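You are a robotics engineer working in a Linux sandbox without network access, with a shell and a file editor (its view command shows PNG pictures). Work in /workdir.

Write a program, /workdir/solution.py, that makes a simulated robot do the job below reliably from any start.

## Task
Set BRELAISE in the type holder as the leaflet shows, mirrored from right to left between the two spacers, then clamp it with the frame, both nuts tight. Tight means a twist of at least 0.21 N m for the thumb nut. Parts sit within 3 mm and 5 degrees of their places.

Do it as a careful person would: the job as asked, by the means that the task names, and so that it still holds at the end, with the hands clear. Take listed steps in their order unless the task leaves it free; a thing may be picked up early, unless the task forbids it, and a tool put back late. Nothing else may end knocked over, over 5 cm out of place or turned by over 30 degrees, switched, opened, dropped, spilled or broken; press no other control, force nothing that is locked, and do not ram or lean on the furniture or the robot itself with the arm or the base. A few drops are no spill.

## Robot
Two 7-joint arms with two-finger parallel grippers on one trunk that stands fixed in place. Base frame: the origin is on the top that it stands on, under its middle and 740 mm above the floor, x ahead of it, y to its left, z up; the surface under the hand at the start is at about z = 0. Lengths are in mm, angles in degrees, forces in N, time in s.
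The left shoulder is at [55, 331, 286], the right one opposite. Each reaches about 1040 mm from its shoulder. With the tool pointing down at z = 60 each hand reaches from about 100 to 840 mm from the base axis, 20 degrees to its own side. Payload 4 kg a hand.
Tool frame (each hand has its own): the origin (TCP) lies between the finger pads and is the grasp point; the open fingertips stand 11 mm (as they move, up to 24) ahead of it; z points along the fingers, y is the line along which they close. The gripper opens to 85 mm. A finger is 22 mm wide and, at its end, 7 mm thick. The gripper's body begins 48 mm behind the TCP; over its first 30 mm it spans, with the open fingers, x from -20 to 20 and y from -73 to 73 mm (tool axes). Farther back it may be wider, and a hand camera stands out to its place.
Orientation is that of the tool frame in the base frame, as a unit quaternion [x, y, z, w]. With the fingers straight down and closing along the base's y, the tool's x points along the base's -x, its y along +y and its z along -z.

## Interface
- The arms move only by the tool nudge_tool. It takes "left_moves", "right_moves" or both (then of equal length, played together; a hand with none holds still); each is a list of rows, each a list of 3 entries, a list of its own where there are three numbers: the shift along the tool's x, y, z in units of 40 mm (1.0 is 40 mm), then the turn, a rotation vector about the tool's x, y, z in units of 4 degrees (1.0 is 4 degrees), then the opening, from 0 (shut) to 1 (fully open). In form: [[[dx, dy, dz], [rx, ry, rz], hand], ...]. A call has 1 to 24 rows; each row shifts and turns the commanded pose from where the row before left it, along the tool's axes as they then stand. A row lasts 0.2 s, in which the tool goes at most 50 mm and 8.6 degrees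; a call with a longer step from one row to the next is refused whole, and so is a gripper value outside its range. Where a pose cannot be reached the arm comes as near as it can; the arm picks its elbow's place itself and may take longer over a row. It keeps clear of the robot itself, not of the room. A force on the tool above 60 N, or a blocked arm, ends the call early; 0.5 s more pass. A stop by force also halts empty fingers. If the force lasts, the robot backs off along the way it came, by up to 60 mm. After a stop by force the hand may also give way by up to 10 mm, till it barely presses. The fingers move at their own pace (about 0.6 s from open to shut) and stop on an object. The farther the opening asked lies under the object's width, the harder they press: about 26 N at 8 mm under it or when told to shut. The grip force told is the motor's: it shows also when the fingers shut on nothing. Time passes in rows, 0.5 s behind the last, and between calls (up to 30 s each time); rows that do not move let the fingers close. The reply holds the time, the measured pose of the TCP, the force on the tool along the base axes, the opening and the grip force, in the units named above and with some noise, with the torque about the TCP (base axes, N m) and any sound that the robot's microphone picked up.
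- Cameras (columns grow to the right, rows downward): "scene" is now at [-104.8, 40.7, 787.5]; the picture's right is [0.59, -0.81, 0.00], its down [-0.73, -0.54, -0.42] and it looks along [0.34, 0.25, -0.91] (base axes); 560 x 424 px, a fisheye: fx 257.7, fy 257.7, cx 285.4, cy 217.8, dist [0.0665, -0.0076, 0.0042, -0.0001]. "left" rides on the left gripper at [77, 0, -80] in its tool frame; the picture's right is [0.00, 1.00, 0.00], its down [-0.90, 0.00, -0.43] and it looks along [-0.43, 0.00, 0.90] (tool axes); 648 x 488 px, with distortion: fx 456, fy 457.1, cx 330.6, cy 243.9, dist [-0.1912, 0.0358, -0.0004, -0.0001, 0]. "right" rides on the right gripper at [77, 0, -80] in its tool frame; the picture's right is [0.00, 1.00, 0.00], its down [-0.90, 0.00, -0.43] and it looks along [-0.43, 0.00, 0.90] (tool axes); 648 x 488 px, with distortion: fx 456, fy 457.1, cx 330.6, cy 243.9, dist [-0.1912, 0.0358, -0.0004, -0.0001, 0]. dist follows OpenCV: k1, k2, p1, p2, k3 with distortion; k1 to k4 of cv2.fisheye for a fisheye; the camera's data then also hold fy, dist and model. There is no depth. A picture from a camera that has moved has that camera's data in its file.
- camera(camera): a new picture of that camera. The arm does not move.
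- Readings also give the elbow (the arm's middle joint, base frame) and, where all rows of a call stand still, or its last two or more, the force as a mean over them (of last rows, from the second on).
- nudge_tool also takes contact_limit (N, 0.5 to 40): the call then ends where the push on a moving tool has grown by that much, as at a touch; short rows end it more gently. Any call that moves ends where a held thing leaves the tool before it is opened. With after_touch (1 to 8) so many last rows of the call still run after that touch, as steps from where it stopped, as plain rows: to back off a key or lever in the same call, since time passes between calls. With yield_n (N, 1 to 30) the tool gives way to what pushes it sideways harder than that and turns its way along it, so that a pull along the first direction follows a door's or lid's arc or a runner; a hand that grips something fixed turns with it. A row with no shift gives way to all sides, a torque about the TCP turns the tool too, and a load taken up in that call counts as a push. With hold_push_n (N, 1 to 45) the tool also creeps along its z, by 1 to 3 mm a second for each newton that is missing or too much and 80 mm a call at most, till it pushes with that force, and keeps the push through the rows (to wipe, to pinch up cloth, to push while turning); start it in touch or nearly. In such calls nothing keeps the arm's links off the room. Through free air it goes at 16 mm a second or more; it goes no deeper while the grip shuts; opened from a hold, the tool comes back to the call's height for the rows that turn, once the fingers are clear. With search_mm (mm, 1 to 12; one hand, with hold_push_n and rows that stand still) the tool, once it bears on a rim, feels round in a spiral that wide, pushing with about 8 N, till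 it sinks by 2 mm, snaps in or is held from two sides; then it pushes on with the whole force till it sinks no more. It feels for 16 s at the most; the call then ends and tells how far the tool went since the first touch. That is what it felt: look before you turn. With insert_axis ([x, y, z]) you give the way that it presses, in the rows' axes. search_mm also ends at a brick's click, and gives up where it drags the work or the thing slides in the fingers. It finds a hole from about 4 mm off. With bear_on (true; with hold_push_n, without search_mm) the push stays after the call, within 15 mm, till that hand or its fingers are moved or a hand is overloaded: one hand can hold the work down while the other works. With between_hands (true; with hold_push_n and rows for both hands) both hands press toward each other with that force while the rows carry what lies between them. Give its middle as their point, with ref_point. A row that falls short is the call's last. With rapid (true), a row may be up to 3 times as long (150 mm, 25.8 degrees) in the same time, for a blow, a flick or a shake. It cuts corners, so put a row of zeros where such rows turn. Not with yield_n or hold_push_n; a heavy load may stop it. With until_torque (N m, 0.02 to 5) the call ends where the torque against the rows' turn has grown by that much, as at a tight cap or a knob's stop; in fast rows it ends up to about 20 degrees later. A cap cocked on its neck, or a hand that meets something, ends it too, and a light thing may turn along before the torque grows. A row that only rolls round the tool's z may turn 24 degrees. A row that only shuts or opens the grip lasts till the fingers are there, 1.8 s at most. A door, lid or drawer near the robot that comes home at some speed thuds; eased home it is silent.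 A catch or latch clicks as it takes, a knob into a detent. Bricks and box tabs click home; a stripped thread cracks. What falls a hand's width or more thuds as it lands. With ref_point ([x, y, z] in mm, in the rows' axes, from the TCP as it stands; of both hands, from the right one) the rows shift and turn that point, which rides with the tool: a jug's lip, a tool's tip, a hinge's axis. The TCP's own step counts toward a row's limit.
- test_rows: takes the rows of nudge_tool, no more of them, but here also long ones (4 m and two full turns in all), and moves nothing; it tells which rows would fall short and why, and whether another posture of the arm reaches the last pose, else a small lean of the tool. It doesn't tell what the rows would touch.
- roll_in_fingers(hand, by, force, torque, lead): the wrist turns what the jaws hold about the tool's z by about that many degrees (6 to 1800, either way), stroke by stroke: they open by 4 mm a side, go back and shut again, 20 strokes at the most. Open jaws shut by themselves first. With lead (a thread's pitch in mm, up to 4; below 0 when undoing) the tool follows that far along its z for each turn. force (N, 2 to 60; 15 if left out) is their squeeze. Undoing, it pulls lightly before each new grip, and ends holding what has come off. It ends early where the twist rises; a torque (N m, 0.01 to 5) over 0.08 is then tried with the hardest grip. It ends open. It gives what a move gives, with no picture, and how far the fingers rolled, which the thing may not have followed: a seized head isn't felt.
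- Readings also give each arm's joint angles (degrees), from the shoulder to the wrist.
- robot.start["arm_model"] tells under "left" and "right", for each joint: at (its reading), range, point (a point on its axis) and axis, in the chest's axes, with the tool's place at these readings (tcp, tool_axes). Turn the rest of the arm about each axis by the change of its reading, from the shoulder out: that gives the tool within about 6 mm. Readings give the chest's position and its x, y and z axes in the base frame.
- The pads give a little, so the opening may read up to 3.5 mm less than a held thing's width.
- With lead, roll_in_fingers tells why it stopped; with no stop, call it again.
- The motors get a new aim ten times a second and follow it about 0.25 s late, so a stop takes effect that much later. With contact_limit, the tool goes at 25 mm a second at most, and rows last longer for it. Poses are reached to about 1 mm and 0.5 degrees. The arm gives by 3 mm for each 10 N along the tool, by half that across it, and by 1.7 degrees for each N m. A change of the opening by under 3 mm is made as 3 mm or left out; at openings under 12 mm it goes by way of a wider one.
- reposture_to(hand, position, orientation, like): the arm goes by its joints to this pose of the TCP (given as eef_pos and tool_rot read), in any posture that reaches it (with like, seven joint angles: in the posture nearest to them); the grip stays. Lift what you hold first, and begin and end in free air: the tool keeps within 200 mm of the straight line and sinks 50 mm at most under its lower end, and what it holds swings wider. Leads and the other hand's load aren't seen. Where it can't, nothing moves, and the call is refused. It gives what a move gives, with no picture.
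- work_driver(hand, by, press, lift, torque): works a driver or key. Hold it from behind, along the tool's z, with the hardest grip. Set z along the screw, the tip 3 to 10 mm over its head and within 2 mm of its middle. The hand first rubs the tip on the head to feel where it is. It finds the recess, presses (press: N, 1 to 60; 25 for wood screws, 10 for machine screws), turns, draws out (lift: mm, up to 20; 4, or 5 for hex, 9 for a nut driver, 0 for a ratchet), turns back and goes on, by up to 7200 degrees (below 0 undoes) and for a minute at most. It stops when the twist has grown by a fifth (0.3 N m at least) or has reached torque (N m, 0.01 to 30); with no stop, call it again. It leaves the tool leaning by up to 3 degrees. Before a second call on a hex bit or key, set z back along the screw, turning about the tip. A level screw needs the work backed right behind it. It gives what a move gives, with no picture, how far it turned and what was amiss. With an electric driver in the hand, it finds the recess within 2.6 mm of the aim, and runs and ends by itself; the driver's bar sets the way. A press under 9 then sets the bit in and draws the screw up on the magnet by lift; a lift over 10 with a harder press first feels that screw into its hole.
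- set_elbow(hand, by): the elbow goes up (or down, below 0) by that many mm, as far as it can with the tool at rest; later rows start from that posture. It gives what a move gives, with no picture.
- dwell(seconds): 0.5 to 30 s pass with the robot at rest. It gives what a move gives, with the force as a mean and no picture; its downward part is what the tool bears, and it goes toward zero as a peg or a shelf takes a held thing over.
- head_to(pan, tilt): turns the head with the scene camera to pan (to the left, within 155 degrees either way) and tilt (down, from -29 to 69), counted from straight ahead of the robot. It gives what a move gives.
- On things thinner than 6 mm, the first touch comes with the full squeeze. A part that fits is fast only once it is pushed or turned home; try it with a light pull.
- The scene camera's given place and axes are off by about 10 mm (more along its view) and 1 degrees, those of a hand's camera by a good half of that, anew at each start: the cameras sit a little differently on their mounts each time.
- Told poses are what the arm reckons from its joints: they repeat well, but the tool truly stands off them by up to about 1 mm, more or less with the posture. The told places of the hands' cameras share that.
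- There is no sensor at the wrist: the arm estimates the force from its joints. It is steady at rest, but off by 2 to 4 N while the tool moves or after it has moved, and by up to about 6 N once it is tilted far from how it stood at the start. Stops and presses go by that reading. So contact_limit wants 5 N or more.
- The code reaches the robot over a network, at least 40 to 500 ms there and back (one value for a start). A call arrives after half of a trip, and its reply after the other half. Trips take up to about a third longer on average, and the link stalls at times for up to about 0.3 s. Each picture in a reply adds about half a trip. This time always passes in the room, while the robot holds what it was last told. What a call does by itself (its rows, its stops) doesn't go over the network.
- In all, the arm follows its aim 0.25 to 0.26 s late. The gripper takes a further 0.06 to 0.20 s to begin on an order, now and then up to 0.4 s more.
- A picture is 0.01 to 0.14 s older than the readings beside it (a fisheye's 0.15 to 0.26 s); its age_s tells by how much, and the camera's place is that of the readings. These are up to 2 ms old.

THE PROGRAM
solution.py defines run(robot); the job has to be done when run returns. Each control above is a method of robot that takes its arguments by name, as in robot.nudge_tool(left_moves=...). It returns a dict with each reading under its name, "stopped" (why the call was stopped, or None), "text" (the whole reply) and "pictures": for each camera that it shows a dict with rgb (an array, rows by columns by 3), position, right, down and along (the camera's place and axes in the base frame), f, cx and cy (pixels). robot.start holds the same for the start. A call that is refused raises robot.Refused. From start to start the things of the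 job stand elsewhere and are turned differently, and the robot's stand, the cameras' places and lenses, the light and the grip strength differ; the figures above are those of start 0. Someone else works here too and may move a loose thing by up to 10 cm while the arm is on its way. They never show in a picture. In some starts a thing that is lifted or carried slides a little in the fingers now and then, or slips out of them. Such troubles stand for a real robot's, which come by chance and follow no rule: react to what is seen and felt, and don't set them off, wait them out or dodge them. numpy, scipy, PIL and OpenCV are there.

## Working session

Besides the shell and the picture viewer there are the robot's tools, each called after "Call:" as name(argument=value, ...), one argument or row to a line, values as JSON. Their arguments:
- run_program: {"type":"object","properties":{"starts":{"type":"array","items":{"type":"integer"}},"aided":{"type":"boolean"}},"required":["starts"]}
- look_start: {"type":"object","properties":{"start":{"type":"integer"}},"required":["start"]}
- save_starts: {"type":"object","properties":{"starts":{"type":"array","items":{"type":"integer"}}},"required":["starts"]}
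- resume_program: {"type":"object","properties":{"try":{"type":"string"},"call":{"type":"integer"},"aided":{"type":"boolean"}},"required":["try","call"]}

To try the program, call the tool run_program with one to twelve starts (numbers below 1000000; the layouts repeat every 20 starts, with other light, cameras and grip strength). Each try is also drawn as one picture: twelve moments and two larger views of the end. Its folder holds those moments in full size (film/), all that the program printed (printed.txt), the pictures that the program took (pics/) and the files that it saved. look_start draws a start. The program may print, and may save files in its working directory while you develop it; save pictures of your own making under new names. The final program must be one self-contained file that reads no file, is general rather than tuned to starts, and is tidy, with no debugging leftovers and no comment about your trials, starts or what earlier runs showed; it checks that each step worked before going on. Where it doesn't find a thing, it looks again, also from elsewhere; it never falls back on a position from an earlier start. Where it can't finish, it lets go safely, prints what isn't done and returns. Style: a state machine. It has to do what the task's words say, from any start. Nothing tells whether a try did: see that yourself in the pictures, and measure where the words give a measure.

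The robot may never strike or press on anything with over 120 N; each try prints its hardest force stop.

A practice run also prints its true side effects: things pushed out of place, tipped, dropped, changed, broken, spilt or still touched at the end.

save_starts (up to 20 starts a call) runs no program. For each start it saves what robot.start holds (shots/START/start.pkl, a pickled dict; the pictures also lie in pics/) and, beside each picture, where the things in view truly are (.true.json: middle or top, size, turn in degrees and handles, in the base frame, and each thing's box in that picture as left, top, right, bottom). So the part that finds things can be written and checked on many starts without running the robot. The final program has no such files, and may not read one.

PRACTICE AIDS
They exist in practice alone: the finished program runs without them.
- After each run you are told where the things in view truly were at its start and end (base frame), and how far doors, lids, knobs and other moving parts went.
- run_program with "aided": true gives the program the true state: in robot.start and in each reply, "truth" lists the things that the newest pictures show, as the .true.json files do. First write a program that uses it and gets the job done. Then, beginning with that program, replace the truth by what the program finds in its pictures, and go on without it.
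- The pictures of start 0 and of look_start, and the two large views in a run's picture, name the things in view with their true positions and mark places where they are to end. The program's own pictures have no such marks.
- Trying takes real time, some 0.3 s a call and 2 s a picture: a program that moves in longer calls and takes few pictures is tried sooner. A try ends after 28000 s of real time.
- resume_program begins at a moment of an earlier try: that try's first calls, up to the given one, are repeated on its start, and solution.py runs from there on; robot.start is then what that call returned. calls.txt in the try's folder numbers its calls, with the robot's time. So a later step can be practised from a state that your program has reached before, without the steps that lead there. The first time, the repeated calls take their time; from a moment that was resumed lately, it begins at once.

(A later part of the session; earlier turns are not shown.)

```bash
cd /workdir/dev; cat p4_things.py p5_see.py
```

```text
# ---------------------------------------------------------------------------------------------
# The things of the job. Each has its origin under its middle, x to the right and z up; y points
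# to the top of a letter and along the holder's handle.
# ---------------------------------------------------------------------------------------------

WORD = "BRELAISE"
FOOT, HEAD = 30.0, 24.0                     # lengths of a block below and above its shoulders
SHOULDER, FACE, RELIEF = 9.0, 20.0, 23.0    # heights on a block
STROKE = 3.2
END_LEAN = 105                              # a block that lies on its end is turned by this
CHANNEL_LENGTH, CHANNEL_WIDTH, CHANNEL_FLOOR, HOLDER_TOP = 167.6, 31.0, 16.2, 25.4
STUD_PLACE, STUD_TOP = 106.0, 44.0
HANDLE_PLACE, HANDLE_HEIGHT = 85.5, 20.0
FRAME_THICKNESS, NUT_HEIGHT, NUT_RADIUS = 6.0, 15.0, 14.0
TRAY_FLOOR, FRAME_REST = 4.0, 16.0


def arc(x, y, wide, high, first, last):
    angle = np.radians(np.linspace(first, last, 13))
    return list(zip(x + wide * np.cos(angle), y + high * np.sin(angle)))


def bowl(stem, top, bottom, wide):
    return [(stem, top), *arc(0, (top + bottom) / 2, wide, (top - bottom) / 2, 90, -90), (stem, bottom)]


# The width of each block, and the middle lines of its letter as it prints.
GLYPHS = {
    "A": (21, [[(-7.5, -8), (0, 8), (7.5, -8)], [(-4.5, -3.2), (4.5, -3.2)]]),
    "B": (18, [[(-6, -8), (-6, 8)], bowl(-6, 8, 0.3, 5.1), bowl(-6, 0.3, -8, 6)]),
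    "E": (17, [[(5.5, 8), (-5.5, 8), (-5.5, -8), (5.5, -8)], [(-5.5, 0.3), (3.3, 0.3)]]),
    "I": (12, [[(0, 8), (0, -8)], [(-3, 8), (3, 8)], [(-3, -8), (3, -8)]]),
    "L": (16, [[(-5, 8), (-5, -8), (5, -8)]]),
    "P": (18, [[(-6, -8), (-6, 8)], bowl(-6, 8, -1, 5.2)]),
    "R": (19, [[(-6.5, -8), (-6.5, 8)], bowl(-6.5, 8, -0.3, 5.6), [(0, -0.3), (6.5, -8)]]),
    "S": (18, [arc(0, 4, 5.76, 4, 25, 270), arc(0, -4, 5.76, 4, 90, -155)]),
    "T": (20, [[(0, 8), (0, -8)], [(-6.8, 8), (6.8, 8)]]),
}


@dataclass(frozen=True, eq=False)
class Shape:
    name: str
    boxes: list         # poses and sizes of the boxes that make it up
    edges: np.ndarray
    period: int = 360   # it looks the same when turned by this about its z
    width: float = 0.0

    @cached_property
    def solid(self):
        return Boxes(self.boxes)

    @cached_property
    def corners(self):
        return corners_of(self.boxes)

    @cached_property
    def middle(self):
        return (self.corners.min(0) + self.corners.max(0)) / 2

    def lying(self, rotation):
        """Its pose when it lies turned like this, with its middle above the origin."""
        turned = rotation @ shift(*-self.middle)
        return shift(z=-apply(turned, self.corners)[:, 2].min()) @ turned


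def slab(length, width, bottom, top, x=0.0, y=0.0):
    return shift(x, y, (bottom + top) / 2), (length, width, top - bottom)


def walls(length, width, inner_length, inner_width, bottom, top):
    """Four boxes round an opening."""
    end, side = (length - inner_length) / 2, (width - inner_width) / 2
    return ([slab(end, width, bottom, top, x=k * (length - end) / 2) for k in (-1, 1)]
            + [slab(length, side, bottom, top, y=k * (width - side) / 2) for k in (-1, 1)])


@lru_cache(None)
def glyph_image(letter):
    """The mirrored letter as seen from above: 10 pixels a millimetre, rows along y, 401 a side."""
    x, y = np.meshgrid(*[np.arange(-200, 201) / 10] * 2)
    near = (np.abs(x) < 11) & (np.abs(y) < 11)
    points = np.c_[-x[near], y[near]]
    away = np.min([to_segment(points, np.array(a), np.array(b))
                   for line in GLYPHS[letter][1] for a, b in zip(line, line[1:])], 0)
    image = np.zeros(x.shape, np.float32)
    image[near] = away < STROKE / 2
    return image


def glyph_edges(letter):
    edges = []
    for contour in cv2.findContours(glyph_image(letter).astype(np.uint8), cv2.RETR_LIST, cv2.CHAIN_APPROX_NONE)[0]:
        points = 0.99 * (contour[:, 0] / 10 - 20)
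        along = np.roll(points, -5, 0) - np.roll(points, 5, 0)
        rows = np.c_[points, np.full(len(points), RELIEF - 0.15), along / norm(along, axis=1)[:, None], 0 * along[:, 0]]
        edges.append(rows[::16])
    return np.vstack(edges)


def block_shape(name, width, period=360):
    """A block's edges are bevelled, so they show a little inside its boxes."""
    half = [(FOOT / 2, 0.5), (FOOT / 2, SHOULDER - 0.2), (HEAD / 2, SHOULDER + 0.3), (HEAD / 2, FACE)]
    profile, side = half + [(-y, z) for y, z in reversed(half)], width / 2 - 0.1
    edges = [edge((-side, y, z), (side, y, z), 2) for y, z in profile]
    edges += [edge((x, *a), (x, *b), 2) for x in (-side, side)
              for a, b in zip(profile, profile[1:] + profile[:1]) if abs(a[0] - b[0]) + abs(a[1] - b[1]) > 4]
    boxes = [slab(width, FOOT, 0, SHOULDER), slab(width, HEAD, 0, FACE)]
    if name != "spacer":
        boxes.append(slab(width - 3, 19, 0, RELIEF))
    if name in GLYPHS:
        edges.append(glyph_edges(name))
    return Shape(name, boxes, np.vstack(edges), period, width)


def tray_shape(name, length, width, height):
    boxes = [slab(length, width, 0, TRAY_FLOOR)] + walls(length, width, length - 7, width - 7, 0, height)
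    edges = [outline(length, width, z, 7, 14) for z in (1, height - 0.3)]
    return Shape(name, boxes, np.vstack(edges), 180)


def holder_shape():
    boxes = [slab(250, 78, 0, 8), slab(244, 46, 0, CHANNEL_FLOOR), slab(8, 32, 16, 24, y=38), slab(22, 68, 9, 31, y=HANDLE_PLACE)]
    boxes += walls(244, 46, CHANNEL_LENGTH, CHANNEL_WIDTH, 0, HOLDER_TOP)
    boxes += [slab(6, 6, 0, STUD_TOP, x=x) for x in (-STUD_PLACE, STUD_PLACE)]
    edges = [outline(251, 77.3, 7.7, 7, 5), outline(243.6, 46, HOLDER_TOP, 4, 3), outline(244, 46, 8, 12, 5),
             outline(CHANNEL_LENGTH, CHANNEL_WIDTH, HOLDER_TOP, 2.5)]
    edges += [edge((x, 62, HANDLE_HEIGHT), (x, 104, HANDLE_HEIGHT), 4) for x in (-11.2, 11.2)]
    edges += [ring(x, STUD_TOP, 2, 10) for x in (-STUD_PLACE, STUD_PLACE)]
    return Shape("holder", boxes, np.vstack(edges))


def frame_shape():
    edges = [outline(244, 50, FRAME_THICKNESS, 4), outline(169, 26.3, FRAME_THICKNESS, 3), outline(244, 50, 0, 6)]
    edges += [ring(x, FRAME_THICKNESS, 3.75, 10) for x in (-STUD_PLACE, STUD_PLACE)]
    return Shape("frame", walls(244, 50, 169, 26.3, 0, FRAME_THICKNESS), np.vstack(edges), 180)


def nut_shape():
    middle, size = slab(1.96 * NUT_RADIUS, 0.39 * NUT_RADIUS, 0, NUT_HEIGHT)
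    edges = [ring(0, NUT_HEIGHT, NUT_RADIUS, 48), ring(0, 0, NUT_RADIUS, 32), ring(0, NUT_HEIGHT, 3.15, 12)]
    return Shape("nut", [(turn(Z, 22.5 * k) @ middle, size) for k in range(8)], np.vstack(edges), 1)


def leaflet_shape():
    board = shift(y=-96, z=3) @ turn(X, 61) @ shift(y=148.5)
    boxes = [(board @ shift(z=-40), (420, 297, 80)), slab(420, 100, 0, 200, y=50)]
    return Shape("leaflet", boxes, placed(board, outline(420, 297, 0, 12, 6)))


LETTERS = {name: block_shape(name, width, 180 if name in "IS" else 360) for name, (width, _) in GLYPHS.items()}
SPACER = block_shape("spacer", 14, 180)
UNREAD = [block_shape("block", width, 180) for width in (12.5, 17, 20.5)]
HOLDER, FRAME, NUT, LEAFLET = holder_shape(), frame_shape(), nut_shape(), leaflet_shape()
FRAME_ENDS = replace(FRAME, edges=FRAME.edges[np.abs(FRAME.edges[:, 3]) < 0.7])
TYPE_TRAY, CLAMP_TRAY = tray_shape("type tray", 200, 190, 11), tray_shape("clamp tray", 270, 150, 16)
CLOTH_TRAY = Shape("cloth tray", [slab(190, 210, 0, 40), slab(150, 170, 0, 50)],
                   np.vstack([outline(189.5, 209.5, 39.8, 7, 20), outline(184, 204, 39.8, 7, 20)]), 180)
ROW = [SPACER, *(LETTERS[name] for name in WORD), SPACER]


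@dataclass(eq=False)
class Thing:
    shape: Shape
    pose: np.ndarray
    doubt: float = 0.0      # how far it may stand from that pose
    guessed: bool = False   # what it is and how it lies rest on a single view

    def boxes(self, grow=0.0):
        return [(self.pose @ middle, np.add(size, 2 * grow)) for middle, size in self.shape.boxes]

    def corners(self):
        return apply(self.pose, self.shape.corners)

    def middle(self):
        return apply(self.pose, [self.shape.middle])[0]

    def upright(self):
        return self.pose[2, 2] > 0.99


def name_of(shape):
    return f"letter {shape.name}" if shape.name in LETTERS else shape.name


def place_of(step):
    """The pose on the holder of the part for this step: the row from right to left, the frame, the nuts."""
    if step < len(ROW):
        right = CHANNEL_LENGTH / 2 - sum(shape.width for shape in ROW[:step])
        return Thing(ROW[step], shift(right - ROW[step].width / 2, 0, CHANNEL_FLOOR))
    if step == len(ROW):
        return Thing(FRAME, shift(z=HOLDER_TOP))
    side = 1 if step == len(ROW) + 1 else -1
    return Thing(NUT, shift(side * STUD_PLACE, 0, HOLDER_TOP + FRAME_THICKNESS))


# ---------------------------------------------------------------------------------------------
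# Finding things in pictures
# ---------------------------------------------------------------------------------------------

LEVEL = np.eye(3)[:2]
FAR_SIGHT = 450
ARM_ERROR = 0.3     # how far the true places of two views may stand off the told ones
first_of = itemgetter(0)


def seen_edges(view, shape, where, others=None):
    """Those of a shape's edge points that neither it nor other things hide from the camera."""
    edges = shape.edges[~shape.solid.hides(shape.edges[:, :3], apply(inv(where), [view.eye])[0])]
    if others is not None:
        edges = edges[~others.hides(apply(where, edges[:, :3]), view.eye)]
    return edges


def edge_scores(view, shape, poses, offsets, axes, step, others):
    """For each pose and each offset along the axes, how plainly the picture shows the shape's edges there."""
    worth = view.worth(round(1.2 * step * view.scale(apply(poses[0], [shape.middle])[0])) / 2)
    rows, columns = view.hidden.shape
    scores = np.zeros((len(poses), len(offsets)))
    for k, where in enumerate(poses):
        edges = placed(where, seen_edges(view, shape, where, others))
        if len(edges) < 10:
            continue
        pixels, ahead, *moved = view.project(edges[:, :3] + np.stack(np.broadcast_arrays(0, edges[:, 3:], *axes)))
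        side = np.rint(np.arctan2(*(ahead - pixels).T * [[1], [-1]]) * 8 / np.pi).astype(int) % 8
        column, row = np.rint(pixels + np.tensordot(offsets, moved - pixels, 1)).astype(int).transpose(2, 0, 1)
        scores[k] = worth[side, np.clip(row, 0, rows - 1) * columns + np.clip(column, 0, columns - 1)].mean(1)
    return scores


def search(views, shape, poses, radius, step, axes=LEVEL, others=None):
    """Score and pose of the best match with the edges in one or more views, of poses shifted along the axes."""
    ticks = np.arange(-(radius // step), radius // step + 1) * step
    offsets = np.array([offset for offset in product(ticks, repeat=len(axes)) if norm(offset) <= radius])
    scores = np.mean([edge_scores(view, shape, poses, offsets, axes, step, others) for view in np.atleast_1d(views)], 0)
    best, offset = np.unravel_index(scores.argmax(), scores.shape)
    return scores.max(), shift(*offsets[offset] @ axes) @ poses[best]


def turned(thing, angles, axis=Z, axes=np.eye(4)):
    """The poses of a thing turned about its middle."""
    pivot = pose(axes[:3, :3], thing.middle())
    return pivot @ turn(axis, angles) @ inv(pivot) @ thing.pose


def refine(views, thing, reach, prior, others=None, axes=np.eye(4)):
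    """The thing with its edges fitted to one or more views, and the fit. `reach` is in millimetres."""
    views = np.atleast_1d(views)
    pivot = pose(axes[:3, :3], thing.middle())
    start = inv(pivot) @ thing.pose
    edges = [seen_edges(view, thing.shape, thing.pose, others) for view in views]
    if sum(map(len, edges)) < 10:
        return thing, Fit(np.zeros(6), 0.0, 0, np.array(prior))

    def model(values):
        errors = np.r_[0, 0, 0, values[6:]].reshape(-1, 3)
        return [(view, placed(shift(*error) @ pivot @ twist(values) @ start, seen))
                for view, seen, error in zip(views, edges, errors)]

    first = max(2.0, reach * views[0].scale(thing.middle()))
    fit = fit_edges(model, [*prior] + [ARM_ERROR] * 3 * (len(views) - 1),
                    np.geomspace(first, 1.5, 3 + (first > 5)).tolist() + [1.5])
    return replace(thing, pose=pivot @ twist(fit.values) @ start), fit


def silhouette(view, thing):
    """The thing with only those of its edges that bound it in the picture."""
    points = apply(thing.pose, thing.shape.edges[:, :3])
    outer = view.at(cv2.erode(view.cover(points), np.ones((5, 5), np.uint8)), view.project(points)) == 0
    return Thing(replace(thing.shape, edges=thing.shape.edges[outer]), thing.pose)


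def on_level(shift_by, turn_by, rise=0.1, tilt=0.1):
    """Prior for a thing that stands level."""
    return [shift_by, shift_by, rise, tilt, tilt, turn_by]


def blobs(mask, least):
    """The pixels (column, row) of each patch of a mask, the largest first."""
    count, labels, stats, _ = cv2.connectedComponentsWithStats(mask.astype(np.uint8))
    order = 1 + np.argsort(-stats[1:, cv2.CC_STAT_AREA])
    return [np.argwhere(labels == k)[:, ::-1] for k in order if stats[k, cv2.CC_STAT_AREA] >= least]


def morph(mask, kind, size):
    spot = cv2.getStructuringElement(cv2.MORPH_ELLIPSE, (int(size) | 1,) * 2)
    return cv2.morphologyEx(mask.astype(np.uint8), kind, spot) > 0


def rectangle(points):
    """Level pose (x along the longer side), length and width of the least rectangle round points."""
    (x, y), (length, width), yaw = cv2.minAreaRect(np.float32(points[:, :2]))
    return flat(x, y, 0, yaw + 90 * (width > length)), max(length, width), min(length, width)


PATCH = 14
PATCH_CELLS = np.array([cell for cell in product(range(-PATCH, PATCH + 1), repeat=2) if norm(cell) <= PATCH])


def glyph_template(letter, points, blur):
    """Weights that correlate a picture's values at points of the letter's plane, and their mask."""
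    width = GLYPHS[letter][0]
    mask = (np.abs(points[..., 0]) < width / 2 - 0.6) & (np.abs(points[..., 1]) < HEAD / 2 - 1.4)
    ink = sample(cv2.GaussianBlur(glyph_image(letter), (0, 0), 10 * blur), 10 * points + 200) * mask
    weights = (ink - ink.sum(-1, keepdims=True) / mask.sum(-1, keepdims=True)) * mask
    return np.float32(weights / norm(weights, axis=-1, keepdims=True)), np.float32(mask)


def correlate(values, weights, mask):
    spread = (values ** 2) @ mask.T - (values @ mask.T) ** 2 / mask.sum(-1)
    return values @ weights.T / np.sqrt(np.maximum(spread, 0) + 0.06 ** 2 * mask.sum(-1))


@lru_cache(None)
def glyph_bank():
    """Every letter at every turn, as templates on a patch of 1 mm cells."""
    kinds, weights, masks = [], [], []
    for name, shape in LETTERS.items():
        yaws = np.arange(0, shape.period, 10)
        template = glyph_template(name, apply(turn(Z, -yaws), np.c_[PATCH_CELLS, 0 * PATCH_CELLS[:, 0]])[..., :2], 0.7)
        kinds += [(name, yaw) for yaw in yaws]
        weights.append(template[0])
        masks.append(template[1])
    return kinds, np.vstack(weights), np.vstack(masks)


def legibility(view, thing):
    """How well the picture shows this block's letter at this pose, up to 1."""
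    points = np.array(list(product(np.arange(-11, 11.1, 0.5), repeat=2)))
    where = apply(thing.pose, np.c_[points, np.full(len(points), RELIEF)])
    pixels = view.project(where)
    weights, mask = glyph_template(thing.shape.name, points, 0.9 / view.scale(thing.middle()))
    if view.shows(pixels)[mask > 0].mean() < 0.93:
        return 0.0
    return float(correlate(sample(view.balanced[..., 1], pixels)[None], weights[None], mask[None])[0, 0])


def glyph_matches(view, plane, cells):
    """Likely letters centred on cells (mm) of a plane: for each place, the best few with their poses."""
    low, high = cells.min(0) - PATCH, cells.max(0) + PATCH
    x, y = np.meshgrid(np.arange(low[0], high[0] + 1), np.arange(low[1], high[1] + 1), indexing="ij")
    pixels = view.project(apply(plane, np.c_[x.ravel(), y.ravel(), np.zeros(x.size)]))
    smooth = cv2.GaussianBlur(view.balanced[..., 1], (0, 0), 0.3 * view.scale(plane[:3, 3]))
    image = sample(smooth, pixels).reshape(x.shape)
    around = cells[:, None] - low + PATCH_CELLS
    kinds, weights, masks = glyph_bank()
    score = correlate(image[around[..., 0], around[..., 1]], weights, masks)
    places = []
    while score.max() > 0.62:
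        away = norm(cells - cells[score.max(1).argmax()], axis=1)
        near, options = np.where((away < 8)[:, None], score, 0), {}
        for kind in np.argsort(-near.max(0))[:30]:
            name, yaw = kinds[kind]
            if near[:, kind].max() > near.max() - 0.2 and name not in options:
                options[name] = Thing(LETTERS[name], plane @ flat(*cells[near[:, kind].argmax()], -RELIEF, yaw))
        places.append(list(options.values()))
        score[away < 12] = 0
    return places


def read_letters(view, floor_at):
    """The upright letter blocks in view."""
    found, height = [], RELIEF + TRAY_FLOOR / 2
    size = 9 * view.focal[0] / view.eye[2]
    for pixels in blobs(morph(morph(view.colours["brass"], cv2.MORPH_OPEN, 3), cv2.MORPH_DILATE, size), 4 * size ** 2):
        ground = view.ground(pixels, height)
        ground = ground[norm(ground - view.eye, axis=1) < FAR_SIGHT]
        if len(ground) < 100:
            continue
        plane = shift(*ground.mean(0))
        cells = np.unique(np.rint(ground - plane[:3, 3])[:, :2].astype(int), axis=0)
        for options in glyph_matches(view, plane, cells):
            fitted = []
            for thing in options:
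                top = apply(thing.pose, [(0, 0, RELIEF)])[0]
                thing.pose = shift(*view.ground(view.project(top), floor_at(top) + RELIEF)[0] - top) @ thing.pose
                fitted.append(refine(view, thing, 1.2, on_level(2, 8))[0])
            thing = max(fitted, key=lambda option: legibility(view, option))
            around = view.project(apply(thing.pose, ring(0, RELIEF, 15, 24)[:, :3]))
            if legibility(view, thing) > 0.82 and view.shows(around).all():
                found.append(thing)
    return found


def fit_region(view, shape, colour, height, near, radius):
    """Pose of a level rectangular thing that covers most of a colour and least of the bare table."""
    size = np.ptp(shape.corners, axis=0)[:2]
    cell = 2.5
    ticks = np.arange(-1, 1, cell / (radius + norm(size) / 2)) * (radius + norm(size) / 2)
    grid = np.stack([*np.meshgrid(ticks, ticks), np.full((len(ticks),) * 2, height)], -1)
    bare = view.colours["mat"] | view.colours["blue" if colour != "blue" else "table"]
    worth = view.colours[colour] - 1.0 * bare - 0.3 * view.colours["table"] - 0.01 * (view.hidden == 0)
    image = np.float32(view.at(worth, view.project(grid + [*near[:2], 0])))
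    beyond = norm(grid[..., :2], axis=-1) > radius
    best = (0.0, None)
    for yaw in range(0, 180, 2):
        spin = cv2.getRotationMatrix2D((len(ticks) / 2,) * 2, yaw, 1)
        score = cv2.blur(cv2.warpAffine(image, spin, image.shape), tuple(np.rint(size / cell).astype(int)))
        row, column = np.unravel_index(np.where(beyond, -1, score).argmax(), score.shape)
        if score[row, column] > best[0]:
            best = (score[row, column], Thing(shape, flat(*near[:2], 0, yaw) @ shift(ticks[column], ticks[row])))
    return best


def find_holder(view, mask):
    """Score and pose of the holder, found by its orange handle within a mask."""
    best = (0.0, None)
    least = 250 * (view.focal[0] / view.eye[2]) ** 2
    for patch in blobs(morph(view.colours["orange"] & mask, cv2.MORPH_CLOSE, 5), least)[:14]:
        handle, length, _ = rectangle(view.ground(patch, HANDLE_HEIGHT))
        for side in (-90, 90) if abs(length - 67) < 3 + 4 / view.scale(handle[:3, 3]) else ():
            poses = handle @ turn(Z, side + np.arange(-15, 15.1, 0.75)) @ shift(y=-HANDLE_PLACE)
            score, where = search(view, HOLDER, poses, 3.5, 1.1)
            best = max(best, (score, Thing(HOLDER, where)), key=first_of)
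    return best


def find_leaflet(view):
    printed = (cv2.blur(np.minimum(view.steps.max(0) * 2, 1), (25, 25)) > 0.5)
    paper = printed & (cv2.blur(view.balanced[..., 0], (25, 25)) > 0.75)
    best = (0.1, None)
    for x, y in product(range(400, 720, 70), range(-700, 701, 70)):
        if view.at(paper, view.project([x - 25, y, 130])):
            poses = [flat(x, y, 0, yaw) for yaw in range(-126, -53, 6)]
            rough = Thing(LEAFLET, search(view, LEAFLET, poses, 52, 10)[1])
            score, where = search(view, LEAFLET, turned(rough, range(-4, 5, 2)), 12, 4)
            best = max(best, (score, Thing(LEAFLET, where)), key=first_of)
    if best[1]:
        where = refine(view, best[1], 8, on_level(15, 3, 8, 0.7))[0].pose
        return Thing(LEAFLET, flat(*where[:2, 3], 0, yaw_of(where)))
    return None


def read_scene(view):
    """The table's outline and the large things on it, roughly, from the head's picture."""
    near = view.project(list(product(range(-40, 620, 12), range(-420, 421, 12), [0])))
    view.white = np.float32(table_colour(sample(view.rgb, near[view.shows(near)])))
    leaflet = find_leaflet(view)
    if leaflet:
        view.hide(apply(leaflet.pose, LEAFLET.edges[:, :3]), 2)
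    bare = [view.ground(patch, 0)[:, :2]
            for patch in blobs(morph(view.colours["table"] | view.colours["mat"], cv2.MORPH_OPEN, 7), 150)]
    bare = np.vstack([patch for patch in bare if (np.abs(patch - [250, 0]) < [300, 520]).all(1).any()])
    table = cv2.convexHull(np.float32(bare[(np.abs(bare - [300, 0]) < [480, 950]).all(1)]))[:, 0]
    on_table = view.cover(np.c_[table, 0 * table[:, 0]], 4) > 0

    def places(colour, height, least):
        mask = morph(morph(view.colours[colour] & on_table, cv2.MORPH_OPEN, 3), cv2.MORPH_CLOSE, 9)
        return [view.ground(patch, height).mean(0) for patch in blobs(mask, least)]

    found = [leaflet, find_holder(view, on_table)[1]]
    found += [fit_region(view, CLOTH_TRAY, "pink", 30, place, 110)[1] for place in places("pink", 30, 40)[:1]]
    trays, frames = places("blue", 8, 400)[:2], places("red", 22, 50)[:1]
    for place in trays:
        shape = CLAMP_TRAY if any(norm(place - frame) < 130 for frame in frames) else TYPE_TRAY
        found.append(fit_region(view, shape, "blue", 8, place, 70)[1])
    return table, [thing for thing in found if thing]


BLOCK_RESTS = [np.eye(4), turn(Y, 90), turn(X, END_LEAN), turn(X, 180)]
RIM_LEAN = turn(X, 21)  # a block with one end on a rim
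NUT_RESTS = [np.eye(4), turn(Y, 90)]


def leanings(shape):
    """Turns that, together with a turn about the vertical, bring a part near any attitude."""
    if shape is NUT:
        return turn(Y, range(15, 91, 15))
    return [turn(Y, tilt) @ turn(Z, side) for tilt in range(18, 180, 18)
            for side in np.linspace(0, 180, int(10 * np.sin(np.radians(tilt))), endpoint=False)]


def odd_patches(view, known):
    """The pixels of patches, about a block in size, that stand out from what lies round them."""
    scale = view.focal[0] / view.eye[2]
    small = cv2.resize(np.uint8(np.clip(150 * view.balanced ** 0.7, 0, 255)), None, fx=0.25, fy=0.25,
                       interpolation=cv2.INTER_AREA)
    around = cv2.resize(cv2.medianBlur(small, int(19 * scale) | 1), view.hidden.shape[::-1])
    odd = np.abs(150 * view.balanced ** 0.7 - around).max(2) > 16
    odd &= ~view.colours["blue"] & ~view.colours["mat"] & (view.hidden == 0) & (known == 0)
    odd = morph(morph(odd, cv2.MORPH_CLOSE, 3), cv2.MORPH_OPEN, 6 * scale)
    return blobs(odd, 110 * scale ** 2)


def part_like(view, patch):
    """Whether a patch lies wholly in the picture and has the size and colour of a small part."""
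    size = np.ptp(view.ground(patch, 14), axis=0).max()
    cut_off = view.at(cv2.dilate(view.hidden, np.ones((7, 7), np.uint8)), patch).any()
    return 18 < size < 60 and not cut_off and view.at(view.colours["pink"] | view.colours["red"], patch).mean() < 0.3


def colour_share(views, thing, colour):
    """The share of a thing's outline that has this colour."""
    covers = [view.cover(thing.corners()) * (view.hidden == 0) for view in views]
    return sum((cover * view.colours[colour]).sum() for view, cover in zip(views, covers)) / (1 + np.sum(covers))


def right_colour(views, thing):
    if thing.shape is NUT:
        return colour_share(views, thing, "black") > 0.4
    return (colour_share(views, thing, "brass") > 0.2) != (thing.shape is SPACER)


def likely_parts(views, shapes, places, spread, others, leaning=False):
    """Parts that the views may show near these places of a floor, each with its fit, the plainest first."""
    rough = []
    for shape, place in product(shapes, places):
        rests = NUT_RESTS if shape is NUT else BLOCK_RESTS + [RIM_LEAN] * (len(views) > 1)
        for rest in leanings(shape) if leaning else rests:
            yaws = range(0, 360 if abs(rest[2, 2]) < 0.99 else shape.period, 15 if leaning else 12)
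            poses = shift(*place) @ shift(z=6 * leaning) @ turn(Z, yaws) @ shape.lying(rest)
            score, where = search(views, shape, poses, spread, 2.0 + leaning, np.eye(3)[:2 + leaning], others)
            rough.append((score, Thing(shape, where)))
    fitted = []
    for _, thing in sorted(rough, key=first_of)[-4 * len(views):]:
        prior = [3, 3, 3, 10, 10, 10] if leaning else on_level(2, 8, *(0.7, 4) * int(thing.pose[2, 2] < 0.99))
        if leaning:
            thing = refine(views, thing, 3.5, prior, others)[0]
        thing, fit = refine(views, thing, 2, prior, others)
        if right_colour(views, thing) and others.distance(apply(thing.pose, thing.shape.edges[:, :3])).min() > -2.5:
            fitted.append((plainness(views, thing, others), thing, fit))
    return sorted(fitted, key=first_of, reverse=True)


def guess(view, patch, floor_at, others):
    """The nut, spacer or unread block that a patch of one view seems to show, or None."""
    if view.at(view.colours["pink"] | view.colours["red"], patch).mean() > 0.3:
        return None
    ground = view.ground(patch, 14)
    middle = ground.mean(0)
    shapes = UNREAD if view.at(view.colours["brass"], patch).mean() > 0.3 else [SPACER, NUT]
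    spread = np.clip(np.ptp(ground, axis=0).max() / 2 - 6, 9, 24)
    for score, thing, fit in likely_parts([view], shapes, [(*middle[:2], floor_at(middle))], spread, others):
        cover = view.cover(thing.corners(), 1)
        fills = view.at(cover, patch).sum() / cover.sum()
        if (score > 0.22 and fit.matched > 0.55 and fills > 0.38 and clear_of_borders(view, thing)
                and enclosed(view, thing, others)):
            return replace(thing, guessed=True)
    return None


def identify(views, shapes, places, spread, others):
    """The part that several views agree on near one of these places, or None."""
    options = likely_parts(views, shapes, places, spread, others)
    if not options or options[0][2].matched < 0.7:
        options += likely_parts(views, shapes[:1], places[:1], spread, others, leaning=True)
    options = [(score, thing) for score, thing, fit in options if fit.matched > 0.55 and fit.shown > 60]
    return max(options, key=first_of, default=(0, None))[1]


def centred(in_hand, planned):
    """A part's pose in the tool frame once the jaws have squared it up."""
    x, _, z, _, pitch, _ = untwist(in_hand @ inv(planned))
    return shift(x, 0, z) @ turn(Y, pitch) @ planned


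def see_held(view, held):
    """The held part with its pose in the tool frame fitted to the picture, or None if it doesn't show.

    The frame may slide and turn in the fingers. Of a small part only the way down can be told.
    """
    expected = Thing(held.shape, view.tool @ held.pose)
    if held.shape is FRAME:
        poses = turned(expected, range(-30, 31, 3), Y, view.tool)
        slid = search(view, FRAME, poses, 9, 0.6, view.tool[:3, [X, Z]].T)[1]
        priors = [1, 0.3, 0.3, 0.4, 0.3, 0.4], [2, 0.3, 2, 0.4, 3, 0.4]
    else:
        slid = search(view, held.shape, [shift(z=-2.5) @ expected.pose], 4, 0.4, np.eye(3)[2:])[1]
        priors = [[0.1, 0.3, 0.1, 0.4, 0.1, 0.4]] * 2
    (kept, close), (moved, free) = (refine(view, Thing(held.shape, where), 1.0, prior, axes=view.tool)
                                    for where, prior in zip((expected.pose, slid), priors))
    seen, fit = (moved, free) if free.matched > close.matched + 0.1 else (kept, close)
    return Thing(held.shape, inv(view.tool) @ seen.pose) if fit.matched > 0.45 else None


def clear_of_borders(view, thing):
    return not (view.cover(thing.corners(), 2) & view.hidden).any()


def enclosed(view, thing, others):
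    """Whether the picture shows edges on every side of a thing."""
    edges = placed(thing.pose, seen_edges(view, silhouette(view, thing).shape, thing.pose, others))
    pixels, _, step = find_edges(view, edges, 1.5)
    sector = (np.arctan2(*(pixels - view.project(thing.middle())).T) * 3 / np.pi % 6).astype(int)
    return len(edges) > 10 and all((step[sector == k] > 4).mean() > 0.3 for k in range(6) if (sector == k).sum() > 2)


def plainness(views, thing, others=None):
    return search(views, thing.shape, [thing.pose], 0, 0.1, others=others)[0]


def in_view(view, thing, others=None):
    """The share of a thing's near side that the picture shows."""
    whole = seen_edges(view, thing.shape, thing.pose)
    points = apply(thing.pose, seen_edges(view, thing.shape, thing.pose, others)[:, :3])
    return view.shows(view.project(points)).sum() / max(len(whole), 1)
```

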